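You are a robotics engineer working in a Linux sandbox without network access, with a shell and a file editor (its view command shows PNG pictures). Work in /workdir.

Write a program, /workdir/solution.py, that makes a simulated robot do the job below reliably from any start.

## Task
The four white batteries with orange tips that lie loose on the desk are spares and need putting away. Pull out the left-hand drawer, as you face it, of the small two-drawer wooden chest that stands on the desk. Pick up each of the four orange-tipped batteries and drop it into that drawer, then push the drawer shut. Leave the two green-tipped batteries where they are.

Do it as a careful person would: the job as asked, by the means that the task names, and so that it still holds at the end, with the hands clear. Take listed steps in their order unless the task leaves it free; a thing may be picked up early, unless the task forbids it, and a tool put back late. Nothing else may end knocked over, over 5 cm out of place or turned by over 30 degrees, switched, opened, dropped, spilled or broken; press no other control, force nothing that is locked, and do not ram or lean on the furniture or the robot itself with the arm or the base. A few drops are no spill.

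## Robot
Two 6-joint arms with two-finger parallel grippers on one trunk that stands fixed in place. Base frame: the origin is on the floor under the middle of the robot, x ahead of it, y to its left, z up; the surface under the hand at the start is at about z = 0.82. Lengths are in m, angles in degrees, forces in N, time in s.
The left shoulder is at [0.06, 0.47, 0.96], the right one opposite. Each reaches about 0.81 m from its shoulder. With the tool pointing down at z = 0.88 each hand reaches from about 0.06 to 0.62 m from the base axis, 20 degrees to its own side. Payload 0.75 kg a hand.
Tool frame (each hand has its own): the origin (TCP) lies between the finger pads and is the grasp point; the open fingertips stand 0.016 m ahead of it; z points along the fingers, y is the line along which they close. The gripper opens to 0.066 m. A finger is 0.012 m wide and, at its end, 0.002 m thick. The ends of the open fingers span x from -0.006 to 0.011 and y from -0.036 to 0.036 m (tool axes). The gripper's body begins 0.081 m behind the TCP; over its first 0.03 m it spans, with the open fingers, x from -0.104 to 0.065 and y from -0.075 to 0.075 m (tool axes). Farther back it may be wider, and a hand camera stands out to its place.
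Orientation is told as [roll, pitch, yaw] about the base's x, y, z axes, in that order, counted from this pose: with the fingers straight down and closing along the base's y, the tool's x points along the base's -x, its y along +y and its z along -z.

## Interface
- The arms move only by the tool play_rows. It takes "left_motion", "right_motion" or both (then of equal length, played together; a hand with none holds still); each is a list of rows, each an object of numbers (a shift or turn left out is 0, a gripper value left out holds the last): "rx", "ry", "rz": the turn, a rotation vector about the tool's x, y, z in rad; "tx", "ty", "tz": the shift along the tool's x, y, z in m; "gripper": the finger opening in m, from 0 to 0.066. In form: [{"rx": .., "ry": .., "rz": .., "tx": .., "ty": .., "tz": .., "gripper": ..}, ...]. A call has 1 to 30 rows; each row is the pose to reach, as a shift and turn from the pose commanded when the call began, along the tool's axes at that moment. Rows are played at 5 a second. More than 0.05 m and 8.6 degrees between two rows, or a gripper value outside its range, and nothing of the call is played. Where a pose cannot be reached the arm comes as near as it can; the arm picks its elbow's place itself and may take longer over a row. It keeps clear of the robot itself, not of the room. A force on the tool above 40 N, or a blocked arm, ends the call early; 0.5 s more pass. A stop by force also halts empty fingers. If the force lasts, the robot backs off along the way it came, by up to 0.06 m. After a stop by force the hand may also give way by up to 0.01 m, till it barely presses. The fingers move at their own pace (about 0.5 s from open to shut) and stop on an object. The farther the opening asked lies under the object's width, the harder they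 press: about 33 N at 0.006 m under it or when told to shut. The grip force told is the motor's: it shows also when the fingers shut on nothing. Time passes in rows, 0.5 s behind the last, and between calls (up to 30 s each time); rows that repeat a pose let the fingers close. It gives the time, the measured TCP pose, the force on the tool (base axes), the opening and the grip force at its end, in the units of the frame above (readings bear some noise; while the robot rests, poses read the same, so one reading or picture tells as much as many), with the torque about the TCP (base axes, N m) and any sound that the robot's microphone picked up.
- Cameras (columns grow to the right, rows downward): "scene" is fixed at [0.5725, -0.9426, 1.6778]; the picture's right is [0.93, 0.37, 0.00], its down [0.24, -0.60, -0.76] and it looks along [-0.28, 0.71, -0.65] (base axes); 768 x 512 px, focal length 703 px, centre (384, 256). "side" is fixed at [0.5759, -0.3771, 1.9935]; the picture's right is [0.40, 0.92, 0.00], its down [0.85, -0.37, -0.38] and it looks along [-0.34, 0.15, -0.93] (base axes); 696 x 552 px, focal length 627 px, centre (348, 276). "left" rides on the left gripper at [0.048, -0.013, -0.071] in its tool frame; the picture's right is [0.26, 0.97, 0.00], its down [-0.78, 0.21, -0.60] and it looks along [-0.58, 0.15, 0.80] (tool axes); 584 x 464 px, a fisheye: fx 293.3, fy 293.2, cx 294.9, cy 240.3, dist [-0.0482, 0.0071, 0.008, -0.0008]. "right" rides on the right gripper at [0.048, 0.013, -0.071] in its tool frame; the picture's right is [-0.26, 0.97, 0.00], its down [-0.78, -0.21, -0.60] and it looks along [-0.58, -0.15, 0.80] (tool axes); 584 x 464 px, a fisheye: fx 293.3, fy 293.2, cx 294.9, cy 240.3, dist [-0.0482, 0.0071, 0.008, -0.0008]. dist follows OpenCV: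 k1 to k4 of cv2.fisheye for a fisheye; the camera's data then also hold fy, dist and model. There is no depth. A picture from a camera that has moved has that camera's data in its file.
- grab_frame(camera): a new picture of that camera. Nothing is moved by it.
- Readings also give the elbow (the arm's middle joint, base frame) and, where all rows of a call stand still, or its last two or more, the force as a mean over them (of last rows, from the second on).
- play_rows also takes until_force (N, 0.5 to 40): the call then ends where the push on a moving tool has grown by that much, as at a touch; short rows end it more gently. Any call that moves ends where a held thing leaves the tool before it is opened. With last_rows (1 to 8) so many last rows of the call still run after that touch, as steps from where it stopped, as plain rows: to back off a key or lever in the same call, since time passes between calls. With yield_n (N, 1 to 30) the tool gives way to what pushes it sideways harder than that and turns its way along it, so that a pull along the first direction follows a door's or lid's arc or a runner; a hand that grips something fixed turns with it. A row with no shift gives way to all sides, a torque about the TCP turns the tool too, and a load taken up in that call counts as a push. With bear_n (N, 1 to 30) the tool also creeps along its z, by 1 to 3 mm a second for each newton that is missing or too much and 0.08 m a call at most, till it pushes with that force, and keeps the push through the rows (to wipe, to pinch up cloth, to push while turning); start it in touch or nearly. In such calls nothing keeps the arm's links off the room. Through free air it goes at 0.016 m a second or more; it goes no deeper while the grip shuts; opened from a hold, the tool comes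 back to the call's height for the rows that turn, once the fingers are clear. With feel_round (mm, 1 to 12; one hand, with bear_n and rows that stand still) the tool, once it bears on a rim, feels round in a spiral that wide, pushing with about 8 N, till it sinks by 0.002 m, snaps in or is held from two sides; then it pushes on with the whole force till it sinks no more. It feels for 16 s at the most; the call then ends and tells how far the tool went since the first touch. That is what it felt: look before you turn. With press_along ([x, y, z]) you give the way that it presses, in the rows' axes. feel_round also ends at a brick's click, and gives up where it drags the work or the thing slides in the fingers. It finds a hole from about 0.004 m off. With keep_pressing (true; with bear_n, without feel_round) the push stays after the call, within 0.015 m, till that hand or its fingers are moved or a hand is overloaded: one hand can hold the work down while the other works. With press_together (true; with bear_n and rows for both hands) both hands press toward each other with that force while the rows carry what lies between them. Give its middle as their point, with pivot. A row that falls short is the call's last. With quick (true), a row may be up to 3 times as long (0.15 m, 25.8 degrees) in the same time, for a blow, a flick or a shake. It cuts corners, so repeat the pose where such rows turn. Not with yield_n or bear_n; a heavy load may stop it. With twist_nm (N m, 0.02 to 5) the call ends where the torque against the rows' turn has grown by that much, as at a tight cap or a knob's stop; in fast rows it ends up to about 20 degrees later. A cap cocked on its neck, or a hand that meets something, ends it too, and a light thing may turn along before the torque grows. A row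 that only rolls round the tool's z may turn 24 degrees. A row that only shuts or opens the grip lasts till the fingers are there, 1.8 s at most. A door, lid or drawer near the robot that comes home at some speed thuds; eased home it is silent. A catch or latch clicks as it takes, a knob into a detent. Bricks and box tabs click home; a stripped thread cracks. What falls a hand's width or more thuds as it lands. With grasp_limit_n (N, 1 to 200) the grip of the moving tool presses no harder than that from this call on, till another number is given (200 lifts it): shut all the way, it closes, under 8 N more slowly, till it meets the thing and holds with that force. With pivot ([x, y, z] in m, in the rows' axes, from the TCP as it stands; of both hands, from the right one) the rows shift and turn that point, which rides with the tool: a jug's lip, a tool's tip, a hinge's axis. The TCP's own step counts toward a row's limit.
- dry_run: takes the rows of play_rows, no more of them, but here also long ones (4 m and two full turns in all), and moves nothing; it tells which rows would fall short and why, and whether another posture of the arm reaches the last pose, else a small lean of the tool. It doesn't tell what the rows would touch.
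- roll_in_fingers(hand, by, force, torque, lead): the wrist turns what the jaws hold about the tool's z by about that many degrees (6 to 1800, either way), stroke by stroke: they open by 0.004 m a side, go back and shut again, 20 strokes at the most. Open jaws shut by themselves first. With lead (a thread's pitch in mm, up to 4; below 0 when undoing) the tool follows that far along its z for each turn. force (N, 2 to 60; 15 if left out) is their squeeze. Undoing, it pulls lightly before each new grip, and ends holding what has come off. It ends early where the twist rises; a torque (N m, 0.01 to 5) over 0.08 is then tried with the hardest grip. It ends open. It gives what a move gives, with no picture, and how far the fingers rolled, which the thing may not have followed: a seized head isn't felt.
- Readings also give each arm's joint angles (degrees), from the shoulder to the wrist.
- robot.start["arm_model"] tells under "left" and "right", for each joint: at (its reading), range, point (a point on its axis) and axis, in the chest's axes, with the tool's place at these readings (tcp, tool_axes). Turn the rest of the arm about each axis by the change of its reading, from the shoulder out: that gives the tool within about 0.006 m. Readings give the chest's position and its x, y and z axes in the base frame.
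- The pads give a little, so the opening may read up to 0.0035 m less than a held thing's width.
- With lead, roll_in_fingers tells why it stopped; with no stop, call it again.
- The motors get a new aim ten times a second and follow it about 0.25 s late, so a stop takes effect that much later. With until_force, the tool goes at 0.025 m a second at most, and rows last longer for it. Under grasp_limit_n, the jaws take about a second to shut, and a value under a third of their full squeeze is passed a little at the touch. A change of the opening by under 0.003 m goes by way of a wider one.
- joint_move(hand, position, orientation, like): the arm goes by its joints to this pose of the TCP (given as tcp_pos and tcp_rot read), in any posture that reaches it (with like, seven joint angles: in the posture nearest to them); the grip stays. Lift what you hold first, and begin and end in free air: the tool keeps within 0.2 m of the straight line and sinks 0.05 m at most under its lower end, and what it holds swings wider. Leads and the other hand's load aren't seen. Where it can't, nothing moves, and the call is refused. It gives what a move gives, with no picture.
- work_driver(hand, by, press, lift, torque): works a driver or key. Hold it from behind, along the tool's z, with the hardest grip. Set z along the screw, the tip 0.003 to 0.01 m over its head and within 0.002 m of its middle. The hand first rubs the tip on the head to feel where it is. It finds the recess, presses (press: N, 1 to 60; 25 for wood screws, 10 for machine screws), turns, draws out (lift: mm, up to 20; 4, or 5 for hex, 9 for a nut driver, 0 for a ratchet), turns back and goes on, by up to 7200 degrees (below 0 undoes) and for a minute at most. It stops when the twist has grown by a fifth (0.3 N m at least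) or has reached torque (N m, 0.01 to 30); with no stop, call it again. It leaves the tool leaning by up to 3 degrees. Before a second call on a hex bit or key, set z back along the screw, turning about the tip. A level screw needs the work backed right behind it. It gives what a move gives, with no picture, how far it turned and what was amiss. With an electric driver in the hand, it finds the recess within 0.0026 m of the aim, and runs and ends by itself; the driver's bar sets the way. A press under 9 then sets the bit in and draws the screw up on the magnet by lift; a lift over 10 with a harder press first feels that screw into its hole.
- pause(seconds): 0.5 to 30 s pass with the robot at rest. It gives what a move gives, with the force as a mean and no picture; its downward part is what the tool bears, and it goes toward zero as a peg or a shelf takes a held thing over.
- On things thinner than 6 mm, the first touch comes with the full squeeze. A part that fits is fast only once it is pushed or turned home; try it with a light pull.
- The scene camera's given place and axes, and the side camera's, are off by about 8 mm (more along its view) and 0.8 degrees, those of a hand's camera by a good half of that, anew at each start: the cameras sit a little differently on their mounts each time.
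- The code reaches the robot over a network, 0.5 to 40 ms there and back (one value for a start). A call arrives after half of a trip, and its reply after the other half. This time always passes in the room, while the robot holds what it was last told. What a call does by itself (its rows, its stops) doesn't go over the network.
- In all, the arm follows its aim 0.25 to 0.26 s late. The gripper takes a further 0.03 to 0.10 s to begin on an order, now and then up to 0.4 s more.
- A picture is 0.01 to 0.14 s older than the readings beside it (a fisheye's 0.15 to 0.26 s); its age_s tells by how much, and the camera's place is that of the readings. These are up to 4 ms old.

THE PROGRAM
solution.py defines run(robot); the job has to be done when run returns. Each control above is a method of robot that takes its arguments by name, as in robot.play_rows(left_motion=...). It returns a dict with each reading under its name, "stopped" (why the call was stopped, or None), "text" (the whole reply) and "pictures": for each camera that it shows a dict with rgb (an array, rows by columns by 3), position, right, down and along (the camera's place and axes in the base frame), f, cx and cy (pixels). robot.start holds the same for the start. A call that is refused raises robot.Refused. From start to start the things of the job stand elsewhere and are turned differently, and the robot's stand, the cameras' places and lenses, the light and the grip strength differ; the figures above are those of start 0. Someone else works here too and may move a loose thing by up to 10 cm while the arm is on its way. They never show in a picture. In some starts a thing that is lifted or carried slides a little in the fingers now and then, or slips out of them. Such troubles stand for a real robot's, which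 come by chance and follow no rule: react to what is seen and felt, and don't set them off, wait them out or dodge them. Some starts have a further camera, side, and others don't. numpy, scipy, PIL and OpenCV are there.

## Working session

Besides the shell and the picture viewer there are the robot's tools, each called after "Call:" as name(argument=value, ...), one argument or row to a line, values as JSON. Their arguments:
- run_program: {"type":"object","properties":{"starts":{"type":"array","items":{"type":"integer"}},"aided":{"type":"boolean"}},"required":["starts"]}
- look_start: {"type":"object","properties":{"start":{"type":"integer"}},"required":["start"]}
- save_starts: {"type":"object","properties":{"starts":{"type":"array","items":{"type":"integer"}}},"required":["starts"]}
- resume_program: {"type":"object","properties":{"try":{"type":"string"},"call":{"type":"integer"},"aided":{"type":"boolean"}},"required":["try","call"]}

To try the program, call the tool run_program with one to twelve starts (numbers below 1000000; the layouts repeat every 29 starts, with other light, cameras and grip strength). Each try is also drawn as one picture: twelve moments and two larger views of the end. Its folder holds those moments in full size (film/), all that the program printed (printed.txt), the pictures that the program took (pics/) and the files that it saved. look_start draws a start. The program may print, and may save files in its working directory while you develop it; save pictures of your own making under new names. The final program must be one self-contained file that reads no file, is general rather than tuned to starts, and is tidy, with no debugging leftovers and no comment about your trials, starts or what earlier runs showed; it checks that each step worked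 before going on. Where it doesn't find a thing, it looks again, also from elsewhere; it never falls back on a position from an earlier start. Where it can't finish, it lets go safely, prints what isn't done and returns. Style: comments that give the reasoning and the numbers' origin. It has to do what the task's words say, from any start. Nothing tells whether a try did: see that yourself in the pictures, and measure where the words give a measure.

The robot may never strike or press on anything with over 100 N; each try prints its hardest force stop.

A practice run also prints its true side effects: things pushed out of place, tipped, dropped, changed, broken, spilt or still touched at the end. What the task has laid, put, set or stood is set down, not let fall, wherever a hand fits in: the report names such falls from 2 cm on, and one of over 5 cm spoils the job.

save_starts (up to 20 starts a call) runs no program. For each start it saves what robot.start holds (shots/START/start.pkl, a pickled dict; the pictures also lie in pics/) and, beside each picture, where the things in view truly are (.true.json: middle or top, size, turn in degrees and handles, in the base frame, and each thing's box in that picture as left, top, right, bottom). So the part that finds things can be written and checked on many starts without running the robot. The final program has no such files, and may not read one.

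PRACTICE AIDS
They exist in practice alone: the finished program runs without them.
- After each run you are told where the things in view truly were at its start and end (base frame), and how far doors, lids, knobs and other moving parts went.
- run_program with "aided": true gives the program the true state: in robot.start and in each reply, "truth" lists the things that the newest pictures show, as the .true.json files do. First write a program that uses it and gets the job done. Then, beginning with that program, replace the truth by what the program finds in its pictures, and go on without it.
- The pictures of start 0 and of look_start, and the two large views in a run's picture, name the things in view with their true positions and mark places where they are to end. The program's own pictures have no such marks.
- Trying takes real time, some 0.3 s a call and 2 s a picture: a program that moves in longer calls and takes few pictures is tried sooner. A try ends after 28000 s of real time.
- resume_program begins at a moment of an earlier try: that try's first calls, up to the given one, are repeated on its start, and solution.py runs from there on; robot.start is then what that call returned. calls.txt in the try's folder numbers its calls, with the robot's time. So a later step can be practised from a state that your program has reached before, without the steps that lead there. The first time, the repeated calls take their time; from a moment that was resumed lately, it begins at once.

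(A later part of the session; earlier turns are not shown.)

View /workdir/tmp/c1.png

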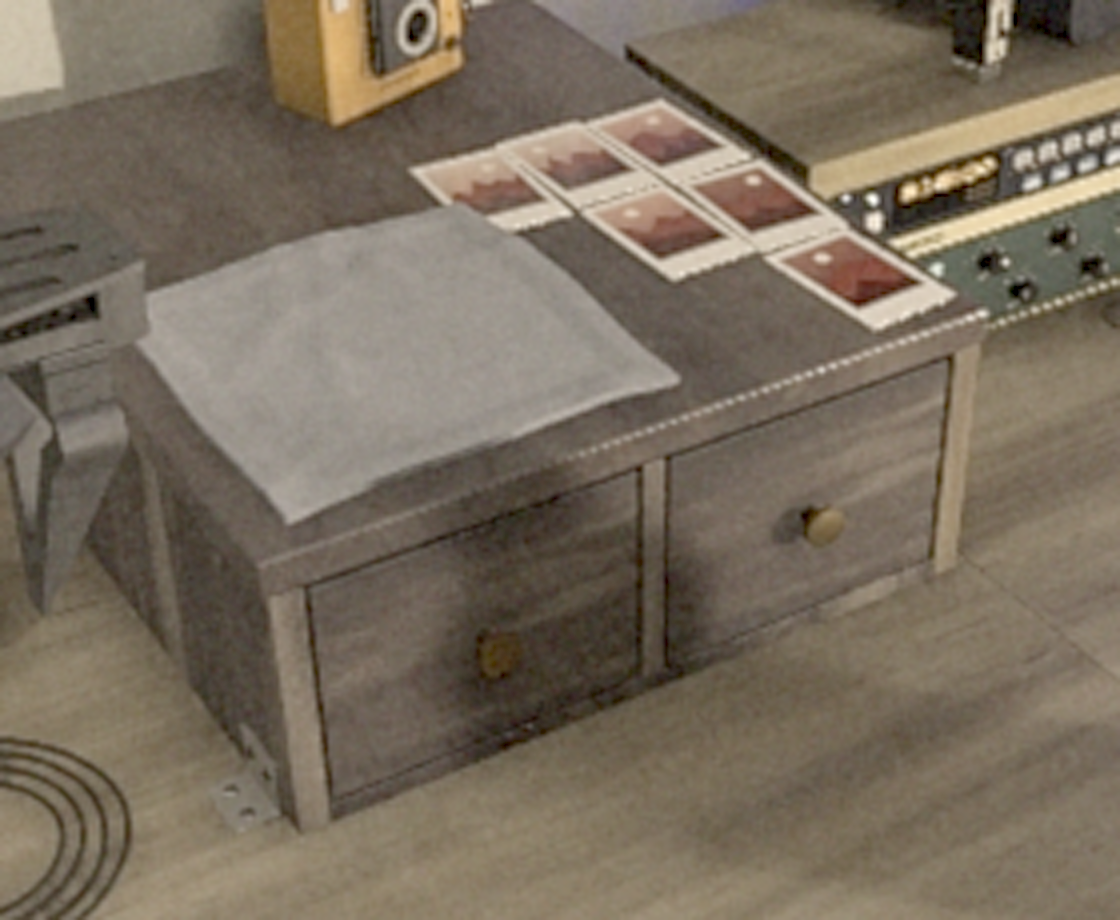

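View /workdir/tmp/c2.png

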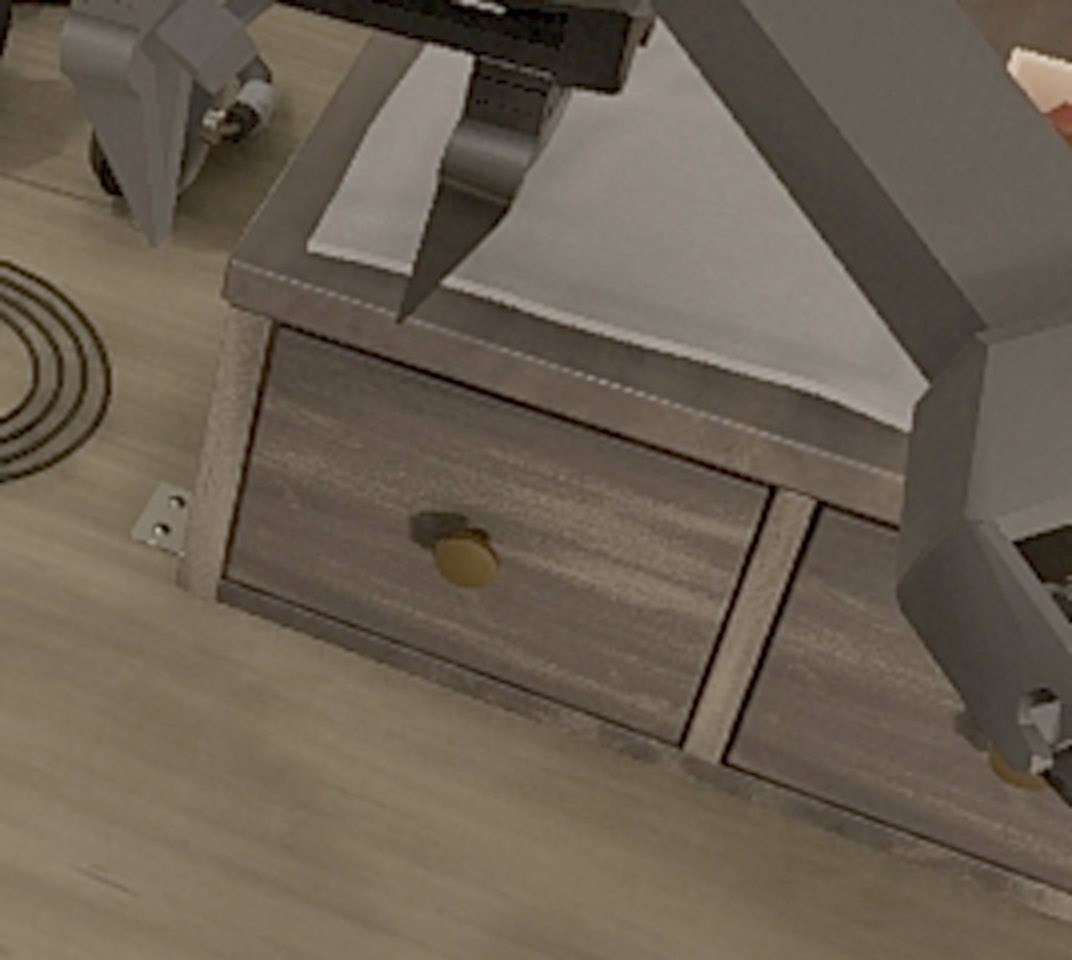

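View /workdir/tmp/c3.png

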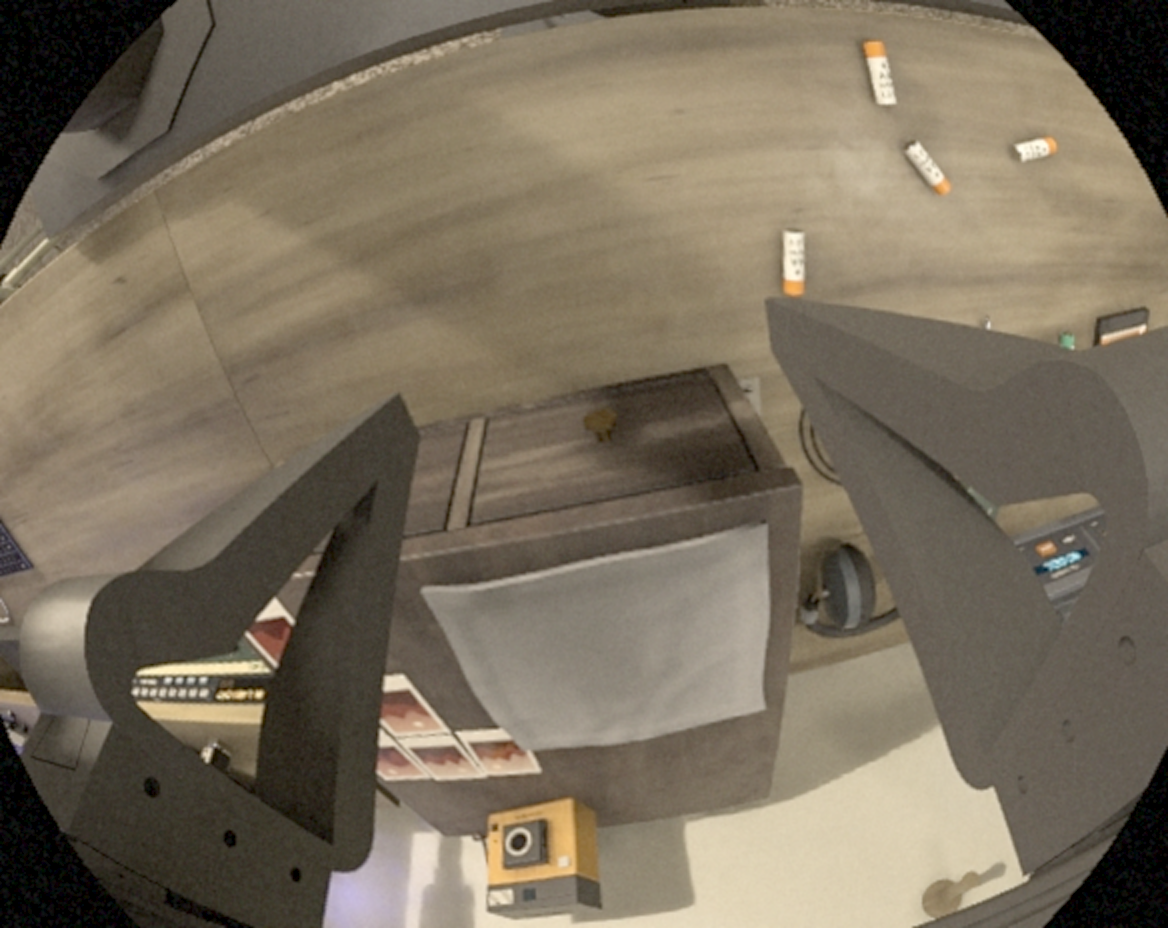

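```bash
cd /workdir; cat > geo.py <<'E'
import numpy as np, cv2
from scipy.spatial.transform import Rotation as Rot
def camR(p): return np.array([p['right'],p['down'],p['along']],float).T
def project(p,X,R=None,C=None):
    R=camR(p) if R is None else R; C=np.array(p['position']) if C is None else C
    q=(np.atleast_2d(X)-C)@R
    if p.get('model')=='fisheye':
        r=np.hypot(q[:,0],q[:,1])+1e-12; th=np.arctan2(r,q[:,2]); k=p['dist']; t2=th*th
        td=th*(1+t2*(k[0]+t2*(k[1]+t2*(k[2]+t2*k[3]))))
        return np.c_[p['cx']+p['f']*td*q[:,0]/r,p['cy']+p['fy']*td*q[:,1]/r]
    return np.c_[p['cx']+p['f']*q[:,0]/q[:,2],p['cy']+p['f']*q[:,1]/q[:,2]]
def rays(p,uv):
    uv=np.atleast_2d(np.array(uv,float))
    x=(uv[:,0]-p['cx'])/p['f']; y=(uv[:,1]-p['cy'])/p.get('fy',p['f'])
    if p.get('model')=='fisheye':
        td=np.hypot(x,y)+1e-12; th=td.copy(); k=p['dist']
        for _ in range(10):
            t2=th*th; th=td/(1+t2*(k[0]+t2*(k[1]+t2*(k[2]+t2*k[3]))))
        d=np.c_[np.sin(th)*x/td,np.sin(th)*y/td,np.cos(th)]
    else:
        d=np.c_[x,y,np.ones_like(x)]; d/=np.linalg.norm(d,axis=1)[:,None]
    return d
E
cat > chk.py <<'E'
import pickle, json, numpy as np
from geo import *
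from scipy.optimize import least_squares
for s in range(29):
    d=pickle.load(open(f'shots/{s}/start.pkl','rb'))
    out=f'{s:2d} '
    for cam in ['left','scene','side']:
        p=d['pictures'][cam]
        T=[t for t in json.load(open(f'shots/{s}/pics/000_{cam}.true.json'))['things'] if 'cell' in t['name'] and 'box' in t]
        if len(T)<3: out+=' none'; continue
        X=np.array([t['centre'] for t in T]); uv=np.array([[(t['box'][0]+t['box'][2])/2,(t['box'][1]+t['box'][3])/2] for t in T])
        r=rays(p,uv)@camR(p).T; C=p['position']
        P=C+r*((0.827-C[2])/r[:,2])[:,None]
        if cam=='left':
            f=lambda x:np.r_[(project(p,X,Rot.from_rotvec(x[:3]).as_matrix()@camR(p),C+x[3:])-uv).ravel(),x[3:]/0.006]
            o=least_squares(f,np.zeros(6)); out+=f' L rot {np.round(np.degrees(o.x[:3]),1)} pos {np.round(o.x[3:]*1000)} res {np.sqrt(np.mean(o.fun**2)):.1f}'
        out+=f' {cam} n{len(T)} err {np.round((P-X).mean(0)[:2]*1000)}'
    print(out)
E
python3 chk.py
```

```text
 0  L rot [1.  1.1 0.1] pos [ 2.  3. -0.] res 0.3 left n6 err [ 7. -9.] scene n6 err [15.  7.] side n6 err [ 8. -8.]
 1  L rot [ 1.3 -2.  -3. ] pos [-0. -3. -0.] res 0.4 left n6 err [-21.  -3.] scene n6 err [ 28. -19.] side n6 err [-10.  10.]
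 2  L rot [ 0.9 -0.1  0.4] pos [-2. -1.  4.] res 0.4 left n4 err [-1. -7.] scene n4 err [-14.  -5.] side n4 err [-16.   7.]
 3  L rot [ 1.2 -0.3  2.1] pos [-1. -2.  2.] res 0.4 left n6 err [  0. -12.] scene n6 err [15. -1.] side n6 err [10. -4.]
 4  L rot [ 0.6 -2.9  0.8] pos [-7. -3.  0.] res 0.6 left n6 err [-16.  -5.] scene n6 err [-17.   8.] side n6 err [1. 3.]
 5  L rot [-2.3  0.6  1.2] pos [-0. -0.  5.] res 0.4 left n4 err [ 4. 15.] scene n4 err [ 6. 10.] side n4 err [ 1. -1.]
 6  L rot [-5.3  0.3  1. ] pos [-5. -3. 11.] res 0.8 left n4 err [ 6. 40.] scene n4 err [-16.   2.] side n4 err [6. 8.]
 7  L rot [-1.4  1.3  3. ] pos [ 1.  2. -3.] res 0.7 left n6 err [14.  2.] scene n4 err [ 0. 20.] side n4 err [-4.  4.]
 8  L rot [ 2.1 -1.3  2.1] pos [ 4.  6. -4.] res 0.6 left n6 err [-13. -27.] scene n4 err [-11.  16.] side n6 err [1. 3.]
 9  L rot [ 1.2 -1.1 -2.5] pos [-3. -2. -2.] res 0.4 left n6 err [-10.  -1.] scene n6 err [15. 23.] side n5 err [8. 7.]
10  L rot [-3.8 -0.3 -1. ] pos [ 1. -0. -0.] res 0.1 left n4 err [ 0. 52.] scene n6 err [ -3. -25.] side n6 err [-2. -0.]
11  L rot [ 3.4  2.5 -2. ] pos [ 3.  3. -2.] res 0.4 left n5 err [ 14. -22.] scene n6 err [ 9. 10.] side n4 err [ 3. -1.]
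12  L rot [-2.5  1.1 -2.2] pos [-2.  1.  3.] res 0.4 left n6 err [10. 26.] scene n6 err [  7. -10.] side n6 err [ 7. -8.]
13  L rot [ 0.7 -1.8 -1.1] pos [-1. -3.  2.] res 0.3 left n6 err [-16.  -1.] scene n6 err [-10.   6.] side n6 err [-5. -0.]
14  L rot [ 0.7 -5.3  1.2] pos [-5. -7. -1.] res 0.6 left n5 err [-35.  -2.] scene n5 err [-17.  18.] side n5 err [12. -6.]
15  L rot [-1.5 -0.4 -0. ] pos [ 0.  1. -3.] res 0.3 left n4 err [-1. 11.] scene n4 err [ 2. 29.] side n4 err [-4. -0.]
16  L rot [-1.8 -0.6  0.3] pos [ 0.  0. -4.] res 0.4 left n5 err [-2. 12.] scene n4 err [-13.  18.] side n5 err [-11. -10.]
17  L rot [ 3.1 -0.  -4. ] pos [ 3.  4. -2.] res 0.4 left n6 err [ -7. -16.] scene n6 err [-4. 12.] side n6 err [-11.  -3.]
18  L rot [-1.4  2.7  0.2] pos [-1. -0.  2.] res 0.2 left n6 err [23. 12.] scene n4 err [-13.   4.] side n4 err [-6. -7.]
19  L rot [-0.7  0.6 -0.5] pos [-0.  2.  2.] res 0.9 left n4 err [4. 4.] scene n4 err [-8. 15.] side n4 err [ 6. -3.]
20  L rot [-1.9  2.6 -0.2] pos [ 2.  4. -3.] res 0.4 left n6 err [22. 13.] scene n4 err [ -7. -22.] side n6 err [  2. -13.]
21  L rot [ 2.8 -1.3 -1. ] pos [ 9.  5. -6.] res 0.6 left n6 err [-21. -23.] scene n6 err [-0.  4.] side n6 err [1. 5.]
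22  L rot [-0.1 -2.7  2.7] pos [-1. -3. -5.] res 0.5 left n6 err [-15.  -4.] scene n6 err [-5. -0.] side n6 err [ 7. -7.]
23  L rot [-0.5 -0.7  2.4] pos [-2. -1.  1.] res 0.6 left n6 err [-2. -2.] scene n4 err [14. 19.] side n4 err [ 6. -6.]
24  L rot [-0.7 -0.3  1.6] pos [-0. -2. -1.] res 0.2 left n4 err [-15.  12.] scene n4 err [-3. -1.] side n4 err [ 6. -1.]
25  L rot [-0.8 -0.4 -2.7] pos [ 3.  1. -7.] res 0.5 left n4 err [-5. 13.] scene n4 err [ -6. -19.] side n4 err [  1. -17.]
26  L rot [-0.6  1.  -0.6] pos [ 4.  5. -3.] res 0.5 left n6 err [5. 2.] scene n6 err [ 2. 10.] side n6 err [2. 2.]
27  L rot [ 0.2 -0.6  0. ] pos [-2.  9. -1.] res 1.1 left n3 err [ -3. -12.] scene n4 err [ -7. -13.] side n4 err [-6. -7.]
28  L rot [ 0.6  4.4 -2.4] pos [5. 7. 3.] res 0.8 left n6 err [29. -0.] scene n6 err [-11.  -2.] side n5 err [-5. -6.]
```

```bash
cd /workdir; cat > lib0.py <<'E'
import numpy as np, cv2, pickle, json
from scipy.spatial.transform import Rotation as Rot
DOWN=np.diag([-1.,1.,-1.])
def rpy(r,p,y): return Rot.from_euler('xyz',[r,p,y],degrees=True).as_matrix()@DOWN
class B:
    def __init__(s,robot):
        s.r=robot; s.last=robot.start; s.n=0; s.log=[]
    def pose(s,h): return np.array(s.last[h+'_tcp_pos']), rpy(*s.last[h+'_tcp_rot'])
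    def show(s,h,tag=''):
        l=s.last
        print(tag,'t',l['t'],h,l[h+'_tcp_pos'],l[h+'_tcp_rot'],'F',l[h+'_force'],'w',l[h+'_width'],l[h+'_gripper_force'],'J',l[h+'_joint angles'],'stop',l['stopped'],list(l.get('pictures',{})))
    def move(s,h,p=None,R=None,g=None,step=0.04,hold=0,tag='',**kw):
        p0,R0=s.pose(h); p=p0 if p is None else np.array(p,float); R=R0 if R is None else R
        d=R0.T@(p-p0); w=Rot.from_matrix(R0.T@R).as_rotvec()
        n=int(min(30-hold,max(1,np.ceil(max(np.linalg.norm(d)/step,np.degrees(np.linalg.norm(w))/8)))))
        rows=[]
        for i in list(range(1,n+1))+[n]*hold:
            f=i/n; row=dict(zip(['tx','ty','tz','rx','ry','rz'],map(float,np.r_[d*f,w*f])))
            if g is not None: row['gripper']=g
            rows.append(row)
        s.last=s.r.play_rows(**{h+'_motion':rows},**kw)
        p1,R1=s.pose(h)
        s.show(h,tag); print('     err mm',np.round((p1-p)*1000,1),'deg',np.round(np.degrees(Rot.from_matrix(R1@R.T).as_rotvec()),1))
        return s.last
    def pic(s,cam,name):
        r=s.r.grab_frame(camera=cam)
        pickle.dump(r,open(f'{s.n:03d}_{name}_{cam}.pkl','wb')); s.n+=1
        return r
E
cat lib0.py > solution.py; cat >> solution.py <<'E'
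def run(robot):
    b=B(robot)
    print(robot.start.keys()); print(type(robot.start['truth']), str(robot.start['truth'])[:600])
    K=np.array([0.452,-0.173,0.897])
    b.move('left',[0.27,0.35,1.14],rpy(0,0,0))
    print(b.last['text']); print(b.last.keys())
    b.move('right',[0.26,-0.173,1.10],rpy(0,0,0))
    r=b.pic('right','top'); print(r['text'], r.keys())
    b.move('right',[0.27,-0.173,0.97],rpy(0,-35,0))
    b.pic('right','survey')
    R=rpy(0,-50,0); z=R[:,2]
    b.move('right',K-z*0.12,R)
    b.pic('right','pre12')
    b.move('right',K-z*0.05,R)
    b.move('right',K-z*0.05,R)
    b.pic('right','pre5'); b.pic('scene','pre5'); b.pic('side','pre5')
    b.move('right',K,R,step=0.01,until_force=15)
    b.pic('right','at')
    b.move('right',g=0.0,hold=3)
    b.pic('right','shut')
    b.move('right',K+[-0.05,0,0],R,step=0.01)
    b.pic('right','pull5')
    b.move('right',K+[-0.15,0,0],R,step=0.01)
    b.pic('right','pull15'); b.pic('scene','pull'); b.pic('side','pull')
    print(b.last['text'])
    b.move('right',g=0.066,hold=3)
    b.move('right',K+[-0.15,0,0]-z*0.06,R)
    b.pic('right','back')
    b.move('right',[0.23,-0.173,1.08],rpy(0,0,0))
    b.pic('right','above1')
    b.move('right',[0.36,-0.173,1.08],rpy(0,0,0))
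    b.pic('right','above2')
    b.move('right',[0.3,-0.5,1.12],rpy(0,0,0))
    b.pic('scene','open'); b.pic('side','open')
    b.move('left',[0.33,0.12,1.0],rpy(-30,0,0))
    b.pic('left','open')
E
```

```text
(no output)
```

Call:
run_program(
  starts=[0],
  aided=true,
)

```text
start 0: the program ran to its end; ended at 28 s after 34 calls; force stops 1, the hardest at 40 N; side effects: none; picture: runs/003_start0/film.png
truly, at the start (base frame, m): battery drawer middle [0.588, -0.173, 0.887], slid to 0.0 (shut 0.0, open 0.165); orange-tipped rechargeable cell middle [0.244, 0.104, 0.827], turned -16.0 degrees; orange-tipped rechargeable cell middle [0.315, 0.094, 0.827], turned -72.0 degrees; orange-tipped rechargeable cell middle [0.389, 0.08, 0.827], turned 102.0 degrees; orange-tipped rechargeable cell middle [0.353, 0.193, 0.827], turned 113.0 degrees; instant print middle [0.525, -0.428, 0.981], turned -86.0 degrees; headphone plug middle [0.5, 0.182, 0.826], turned -90.0 degrees; green-tipped rechargeable cell middle [0.513, 0.268, 0.827], turned -102.0 degrees; microphone head middle [0.686, -0.636, 1.114], turned to 0.0 degrees (shut 0.0, open 45.0); headphone cord middle [0.546, 0.077, 0.823]; green-tipped rechargeable cell middle [0.504, 0.308, 0.827], turned -82.0 degrees; ribbed chrome microphone middle [0.686, -0.636, 1.019], turned -78.0 degrees
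truly, at the end (base frame, m): battery drawer middle [0.492, -0.173, 0.887], slid to 0.0956 (shut 0.0, open 0.165); orange-tipped rechargeable cell middle [0.244, 0.104, 0.827], turned -16.0 degrees; orange-tipped rechargeable cell middle [0.315, 0.094, 0.827], turned -72.0 degrees; orange-tipped rechargeable cell middle [0.389, 0.08, 0.827], turned 102.0 degrees; orange-tipped rechargeable cell middle [0.353, 0.193, 0.827], turned 113.0 degrees; headphone plug middle [0.5, 0.182, 0.826], turned -90.0 degrees; instant print middle [0.525, -0.428, 0.981], turned -86.0 degrees; headphone cord middle [0.546, 0.077, 0.823]; green-tipped rechargeable cell middle [0.513, 0.268, 0.827], turned -102.0 degrees; green-tipped rechargeable cell middle [0.504, 0.308, 0.827], turned -82.0 degrees; guitar pick middle [0.578, 0.234, 0.821], turned -60.0 degrees; instant print middle [0.615, -0.43, 0.981], turned -92.0 degrees; instant print middle [0.618, -0.372, 0.981], turned -88.0 degrees; orange cassette middle [0.495, 0.41, 0.825], turned -85.0 degrees; tempo knob middle [0.614, 0.334, 0.853], turned to 68.0 degrees (shut 0.0, open 270.0); adapter drawer middle [0.588, -0.358, 0.887], slid to 0.0 (shut 0.0, open 0.165)
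truly, parts that move: battery drawer slides from 0 (shut) to 165 (open) mm: 0 at the start, 0 to 99.1 on the way, 95.6 at the end; microphone head turns from 0 (shut) to 45 (open) degrees: 0 at the start, 0 to 0 on the way, 0 at the end; tempo knob turns from 0 (shut) to 270 (open) degrees: 68 at the start, 68 to 68 on the way, 68 at the end; metronome start key slides from 0 (shut) to 2 (open) mm: -0 at the start, -0 to -0 on the way, -0 at the end; adapter drawer slides from 0 (shut) to 165 (open) mm: 0 at the start, 0 to 0 on the way, 0 at the end; input one button slides from 0 (shut) to 2 (open) mm: -0 at the start, -0 to -0 on the way, -0 at the end; input two button slides from 0 (shut) to 2 (open) mm: -0 at the start, -0 to -0 on the way, -0 at the end
.5 -1.   2.4]
 t 16.9 right [0.3543, -0.1561, 0.9036] [2.2, -50.8, 0.8] F [-8.7, -6.3, 1.1] w 0.0191 32.6 J [65.3, 12.2, 0.0, 122.4, -74.3, 45.2, 119.7] stop stopped in row 7 (right hand): the force on the tool passed its limit at 40 N (the readings are from after the stop); the commanded pose is now the measured one []
     err mm [52.3 16.9  6.6] deg [ 1.4 -0.8  2.5]
t: 16.9
left_tcp_pos: [0.2712, 0.3498, 1.1381]
left_tcp_rot: [-0.2, 0.6, 0.3]
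left_force: [0.0, 0.6, -1.0]
left_torque: [0.01, 0.11, 0.0]
left_width: 0.0661
left_gripper_force: 0.0
left_joint angles: [29.3, -19.9, 0.0, 95.3, 0.5, 105.0, 29.6]
left_elbow: [0.0199, 0.4922, 1.2621]
right_tcp_pos: [0.3543, -0.1561, 0.9036]
right_tcp_rot: [2.2, -50.8, 0.8]
right_force: [-8.7, -6.3, 1.1]
right_torque: [-0.22, -0.13, -0.39]
right_width: 0.0191
right_gripper_force: 32.6
right_joint angles: [65.3, 12.2, 0.0, 122.4, -74.3, 45.2, 119.7]
right_elbow: [0.111, -0.3591, 1.2409]
right joints allow a turn about the tool's z of: [50.0, -290.0]
chest position: [0.0, -0.0002, 0.96]
chest axes: [[1.0, -0.0001, 0.0], [0.0001, 1.0, 0.0], [0.0, 0.0, 1.0]]
stops so far: 1, the hardest at 40 N
stopped in row 7 (right hand): the force on the tool passed its limit at 40 N (the readings are from after the stop); the commanded pose is now the measured one
 t 18.6 right [0.358, -0.1577, 0.9043] [2.1, -51.0, 0.6] F [-3.0, -7.5, 0.9] w 0.0658 0.1 J [64.8, 12.3, 0.0, 122.4, -74.7, 45.1, 119.6] stop None []
     err mm [ 3.7 -1.6  0.7] deg [-0.1 -0.2 -0.3]
 t 19.8 right [0.2588, -0.17, 0.9311] [-0.9, -50.2, 0.9] F [3.6, 10.5, -4.9] w 0.0661 0.0 J [81.4, 3.4, 0.0, 127.6, -61.6, 59.7, 119.4] stop None []
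     err mm [ 2.8  3.  -4.5] deg [-0.6 -0.2  0.2]
 t 21.7 right [0.2268, -0.1776, 1.0846] [0.7, -0.6, 0.1] F [-6.5, -9.8, -8.9] w 0.0661 0.1 J [60.4, -4.8, 0.0, 90.9, -0.2, 93.0, 60.3] stop None []
     err mm [-3.2 -4.6  4.6] deg [ 0.7 -0.6  0.1]
 t 23.1 right [0.361, -0.1725, 1.0775] [0.1, 0.6, -0.3] F [-12.2, -12.0, -10.2] w 0.0661 0.0 J [44.5, 13.4, 0.0, 69.2, 0.5, 97.9, 44.8] stop None []
     err mm [ 1.   0.5 -2.5] deg [ 0.1  0.6 -0.3]
 t 25.5 right [0.3052, -0.4989, 1.1174] [0.6, 1.1, 0.0] F [8.0, -1.7, 3.2] w 0.0661 0.0 J [-7.1, -19.5, 0.0, 99.1, 0.4, 101.6, -7.0] stop None []
     err mm [ 5.2  1.1 -2.6] deg [ 0.6  1.1 -0. ]
 t 27.6 left [0.3288, 0.1235, 0.9988] [-29.3, 0.1, 0.0] F [-6.6, 7.4, -0.3] w 0.0661 0.0 J [42.7, 3.6, 0.0, 102.4, 25.8, 56.1, 31.6] stop None []
     err mm [-1.2  3.5 -1.2] deg [ 0.7  0.1 -0. ]
```

```bash
cd /workdir; ls -R runs | head -120; cat runs/003_start0/printed.txt | head -70; cat runs/003_start0/calls.txt | head -50
```

```text
runs:
003_start0

runs/003_start0:
000_top_right.pkl
001_survey_right.pkl
002_pre12_right.pkl
003_pre5_right.pkl
004_pre5_scene.pkl
005_pre5_side.pkl
006_at_right.pkl
007_shut_right.pkl
008_pull5_right.pkl
009_pull15_right.pkl
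010_pull_scene.pkl
011_pull_side.pkl
012_back_right.pkl
013_above1_right.pkl
014_above2_right.pkl
015_open_scene.pkl
016_open_side.pkl
017_open_left.pkl
calls.txt
film
film.png
pics
printed.txt
solution.py

runs/003_start0/film:
00_0s.png
01_6s.png
02_6s.png
03_9s.png
04_15s.png
05_15s.png
06_17s.png
07_17s.png
08_23s.png
09_25s.png
10_25s.png
11_28s.png

runs/003_start0/pics:
000_left.json
000_left.png
000_right.json
000_right.png
000_scene.json
000_scene.png
000_side.json
000_side.png
003_right.json
003_right.png
006_right.json
006_right.png
008_right.json
008_right.png
011_right.json
011_right.png
012_scene.json
012_scene.png
013_side.json
013_side.png
015_right.json
015_right.png
017_right.json
017_right.png
020_right.json
020_right.png
022_right.json
022_right.png
023_scene.json
023_scene.png
024_side.json
024_side.png
027_right.json
027_right.png
029_right.json
029_right.png
032_right.json
032_right.png
034_scene.json
034_scene.png
035_side.json
035_side.png
037_left.json
037_left.png
dict_keys(['stopped', 'text', 't', 'left_tcp_pos', 'left_tcp_rot', 'left_force', 'left_torque', 'left_width', 'left_gripper_force', 'left_joint angles', 'left_elbow', 'right_tcp_pos', 'right_tcp_rot', 'right_force', 'right_torque', 'right_width', 'right_gripper_force', 'right_joint angles', 'right_elbow', 'chest position', 'chest axes', 'truth', 'pictures', 'arm_model'])
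<class 'list'> [{'name': 'battery drawer', 'centre': [0.588, -0.173, 0.887], 'handles': [[0.452, -0.173, 0.897]], 'moves': 'slides', 'axis': [-1.0, 0.0, 0.0], 'now': 0.0, 'shut_open': [0.0, 0.165]}, {'name': 'orange-tipped rechargeable cell', 'centre': [0.244, 0.104, 0.827], 'size': [0.014, 0.05, 0.014], 'yaw': -16.0, 'tilt': 0, 'foot_top_z': [0.82, 0.834]}, {'name': 'orange-tipped rechargeable cell', 'centre': [0.315, 0.094, 0.827], 'size': [0.014, 0.05, 0.014], 'yaw': -72.0, 'tilt': 0, 'foot_top_z': [0.82, 0.834]}, {'name': 'orange-tipped rechargeable cell', 'centre': [0.389, 0.08, 0.827], 'size': [0.014, 
 t 1.8 left [0.2727, 0.3476, 1.1387] [-0.2, 0.3, 0.1] F [9.9, -6.1, 8.0] w 0.0661 0.0 J [29.7, -19.5, 0.0, 94.9, 0.4, 104.9, 29.8] stop None []
     err mm [ 2.7 -2.4 -1.3] deg [-0.2  0.3  0.1]
t: 1.8
left_tcp_pos: [0.2727, 0.3476, 1.1387]
left_tcp_rot: [-0.2, 0.3, 0.1]
left_force: [9.9, -6.1, 8.0]
left_torque: [-0.09, -0.29, 0.06]
left_width: 0.0661
left_gripper_force: 0.0
left_joint angles: [29.7, -19.5, 0.0, 94.9, 0.4, 104.9, 29.8]
left_elbow: [0.0219, 0.4921, 1.263]
right_tcp_pos: [0.253, -0.6566, 1.1382]
right_tcp_rot: [1.0, 1.2, -0.1]
right_force: [-1.3, 1.9, -1.5]
right_torque: [-0.23, -0.14, -0.05]
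right_width: 0.0661
right_gripper_force: 0.1
right_joint angles: [-43.9, -14.4, 0.0, 90.4, -0.1, 105.6, -43.9]
right_elbow: [0.048, -0.458, 1.265]
left joints allow a turn about the tool's z of: [200.0, -140.0]
chest position: [0.0, -0.0002, 0.96]
chest axes: [[1.0, 0.0, 0.0], [0.0, 1.0, 0.0], [0.0, 0.0, 1.0]]
dict_keys(['stopped', 'text', 't', 'left_tcp_pos', 'left_tcp_rot', 'left_force', 'left_torque', 'left_width', 'left_gripper_force', 'left_joint angles', 'left_elbow', 'right_tcp_pos', 'right_tcp_rot', 'right_force', 'right_torque', 'right_width', 'right_gripper_force', 'right_joint angles', 'right_elbow', "left joints allow a turn about the tool's z of", 'chest position', 'chest axes', 'truth', 'pictures'])
 t 4.9 right [0.2583, -0.1775, 1.0947] [-1.4, 0.2, -0.2] F [-5.3, -10.6, -7.7] w 0.0661 0.1 J [56.2, 0.0, 0.0, 83.4, -0.6, 97.8, 56.3] stop None []
     err mm [-1.7 -4.5 -5.3] deg [-1.4  0.2 -0.2]
taken dict_keys(['stopped', 'text', 'taken', 'truth', 'pictures'])
 t 6.4 right [0.2732, -0.1674, 0.9753] [1.0, -35.0, -0.8] F [0.8, 1.8, 6.4] w 0.0661 0.1 J [71.8, -3.1, 0.0, 117.5, -39.0, 59.4, 90.9] stop None []
     err mm [3.2 5.6 5.3] deg [ 0.8 -0.  -0.2]
 t 7.6 right [0.3576, -0.172, 0.9736] [0.0, -50.1, 0.3] F [-0.2, 2.8, 6.2] w 0.0661 0.1 J [64.1, 2.7, 0.0, 118.4, -61.5, 51.5, 101.3] stop None []
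     err mm [-2.5  1.  -0.5] deg [ 0.  -0.1  0.3]
 t 8.5 right [0.4125, -0.1756, 0.9247] [-1.3, -50.2, 0.7] F [-6.5, -7.6, 2.3] w 0.0661 0.0 J [56.1, 12.5, 0.0, 116.1, -69.5, 43.4, 106.4] stop None []
     err mm [-1.2 -2.6 -4.4] deg [-0.8 -0.2 -0.3]
 t 9.2 right [0.4145, -0.1725, 0.9249] [-0.4, -49.8, 0.5] F [-6.1, -5.5, -2.0] w 0.0661 0.0 J [55.8, 12.7, 0.0, 115.6, -69.1, 42.5, 105.8] stop None []
     err mm [ 0.8  0.5 -4.2] deg [-0.3  0.2  0.2]
 t 11.7 right [0.4518, -0.1729, 0.9017] [0.3, -49.9, 0.0] F [-7.6, -8.6, 3.1] w 0.0661 0.0 J [51.1, 18.7, 0.0, 111.8, -73.4, 38.2, 107.7] stop None []
     err mm [-0.2  0.1  4.7] deg [0.2 0.1 0.2]
 t 13.4 right [0.446, -0.1572, 0.902] [1.3, -49.8, 1.5] F [-7.8, 2.2, 1.1] w 0.0191 32.2 J [52.5, 19.0, 0.0, 111.1, -73.4, 37.2, 107.4] stop None []
     err mm [-5.8 15.7  0.3] deg [0.6 0.1 2.3]
 t 15.1 right [0.4033, -0.1566, 0.9028] [2.3, -51.0, 0.6] F [11.8, 30.0, 0.8] w 0.0191 32.6 J [58.2, 15.6, 0.0, 117.4, -76.4, 40.7, 115.6] stop None []
     err mm [ 1.3 16.4  5.8] deg [ 1.5 -1.   2.4]
 t 16.9 right [0.3543, -0.1561, 0.9036] [2.2, -50.8, 0.8] F [-8.7, -6.3, 1.1] w 0.0191 32.6 J [65.3, 12.2, 0.0, 122.4, -74.3, 45.2, 119.7] stop stopped in row 7 (right hand): the force on the tool passed its limit at 40 N (the readings are from after the stop); the commanded pose is now the measured one []
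     err mm [52.3 16.9  6.6] deg [ 1.4 -0.8  2.5]
t: 16.9
left_tcp_pos: [0.2712, 0.3498, 1.1381]
left_tcp_rot: [-0.2, 0.6, 0.3]
left_force: [0.0, 0.6, -1.0]
left_torque: [0.01, 0.11, 0.0]
left_width: 0.0661
left_gripper_force: 0.0
left_joint angles: [29.3, -19.9, 0.0, 95.3, 0.5, 105.0, 29.6]
left_elbow: [0.0199, 0.4922, 1.2621]
right_tcp_pos: [0.3543, -0.1561, 0.9036]
right_tcp_rot: [2.2, -50.8, 0.8]
right_force: [-8.7, -6.3, 1.1]
right_torque: [-0.22, -0.13, -0.39]
right_width: 0.0191
right_gripper_force: 32.6
right_joint angles: [65.3, 12.2, 0.0, 122.4, -74.3, 45.2, 119.7]
right_elbow: [0.111, -0.3591, 1.2409]
right joints allow a turn about the tool's z of: [50.0, -290.0]
chest position: [0.0, -0.0002, 0.96]
chest axes: [[1.0, -0.0001, 0.0], [0.0001, 1.0, 0.0], [0.0, 0.0, 1.0]]
stops so far: 1, the hardest at 40 N
stopped in row 7 (right hand): the force on the tool passed its limit at 40 N (the readings are from after the stop); the commanded pose is now the measured one
 t 18.6 right [0.358, -0.1577, 0.9043] [2.1, -51.0, 0.6] F [-3.0, -7.5, 0.9] w 0.0658 0.1 J [64.8, 12.3, 0.0, 122.4, -74.7, 45.1, 119.6] stop None []
     err mm [ 3.7 -1.6  0.7] deg [-0.1 -0.2 -0.3]
 t 19.8 right [0.2588, -0.17, 0.9311] [-0.9, -50.2, 0.9] F [3.6, 10.5, -4.9] w 0.0661 0.0 J [81.4, 3.4, 0.0, 127.6, -61.6, 59.7, 119.4] stop None []
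     err mm [ 2.8  3.  -4.5] deg [-0.6 -0.2  0.2]
1 1.8 s play_rows
2 4.9 s play_rows
3 4.9 s grab_frame
4 6.4 s play_rows
5 6.5 s grab_frame
6 7.6 s play_rows
7 7.6 s grab_frame
8 8.5 s play_rows
9 9.2 s play_rows
10 9.2 s grab_frame
11 9.2 s grab_frame
12 9.3 s grab_frame
13 11.7 s play_rows
14 11.7 s grab_frame
15 13.4 s play_rows
16 13.4 s grab_frame
17 15.1 s play_rows
18 15.1 s grab_frame
19 16.9 s play_rows
20 16.9 s grab_frame
21 16.9 s grab_frame
22 16.9 s grab_frame
23 18.6 s play_rows
24 19.8 s play_rows
25 19.8 s grab_frame
26 21.7 s play_rows
27 21.7 s grab_frame
28 23.1 s play_rows
29 23.2 s grab_frame
30 25.5 s play_rows
31 25.5 s grab_frame
32 25.5 s grab_frame
33 27.6 s play_rows
34 27.7 s grab_frame
```

View /workdir/runs/003_start0/film.png

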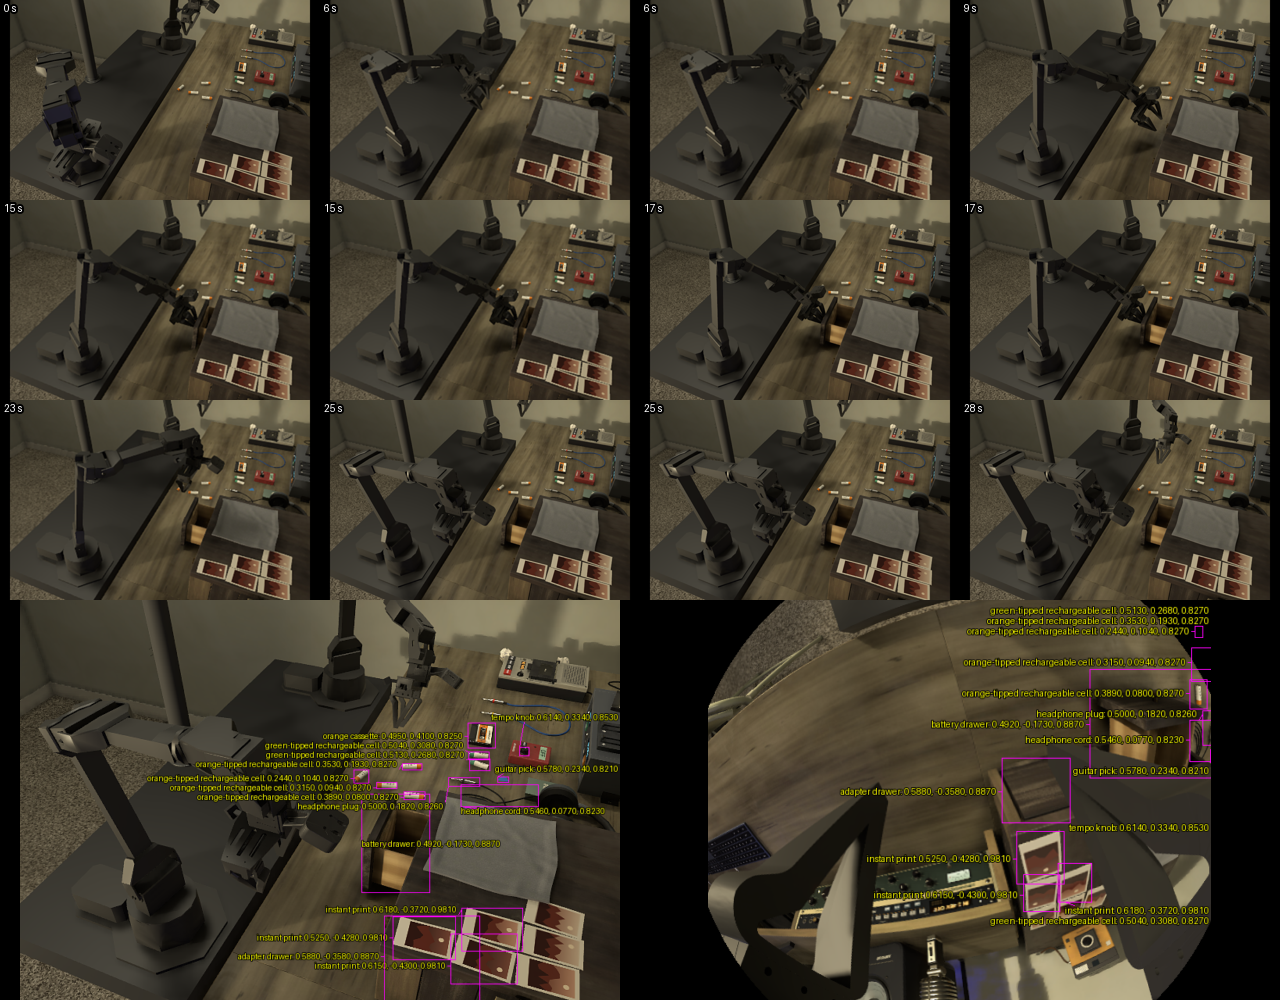

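```bash
cd /workdir; cat > mont.py <<'E'
import sys, cv2, numpy as np
out=sys.argv[1]; nc=int(sys.argv[2]); sc=float(sys.argv[3]); g=float(sys.argv[4]); ims=[]
for f in sys.argv[5:]:
    im=cv2.imread(f); im=cv2.resize(im,None,fx=sc,fy=sc,interpolation=cv2.INTER_CUBIC if sc>1 else cv2.INTER_AREA)
    im=(255*(im/255.)**g).astype(np.uint8)
    cv2.putText(im,'/'.join(f.split('/')[-3:]).replace('pics/',''),(5,18),0,0.55,(0,255,255),1); ims.append(im)
H=max(i.shape[0] for i in ims); W=max(i.shape[1] for i in ims)
ims=[np.pad(i,((0,H-i.shape[0]),(0,W-i.shape[1]),(0,0))) for i in ims]
while len(ims)%nc: ims.append(ims[0]*0)
cv2.imwrite(out,np.vstack([np.hstack(ims[i:i+nc]) for i in range(0,len(ims),nc)]))
E
P=runs/003_start0/pics; python3 mont.py tmp/m1.png 3 1 0.7 $P/003_right.png $P/006_right.png $P/008_right.png $P/011_right.png $P/015_right.png $P/017_right.png $P/027_right.png $P/029_right.png $P/032_right.png;  python3 mont.py tmp/m2.png 2 1 0.7 $P/012_scene.png $P/013_side.png $P/034_scene.png $P/037_left.png
```

```text
(no output)
```

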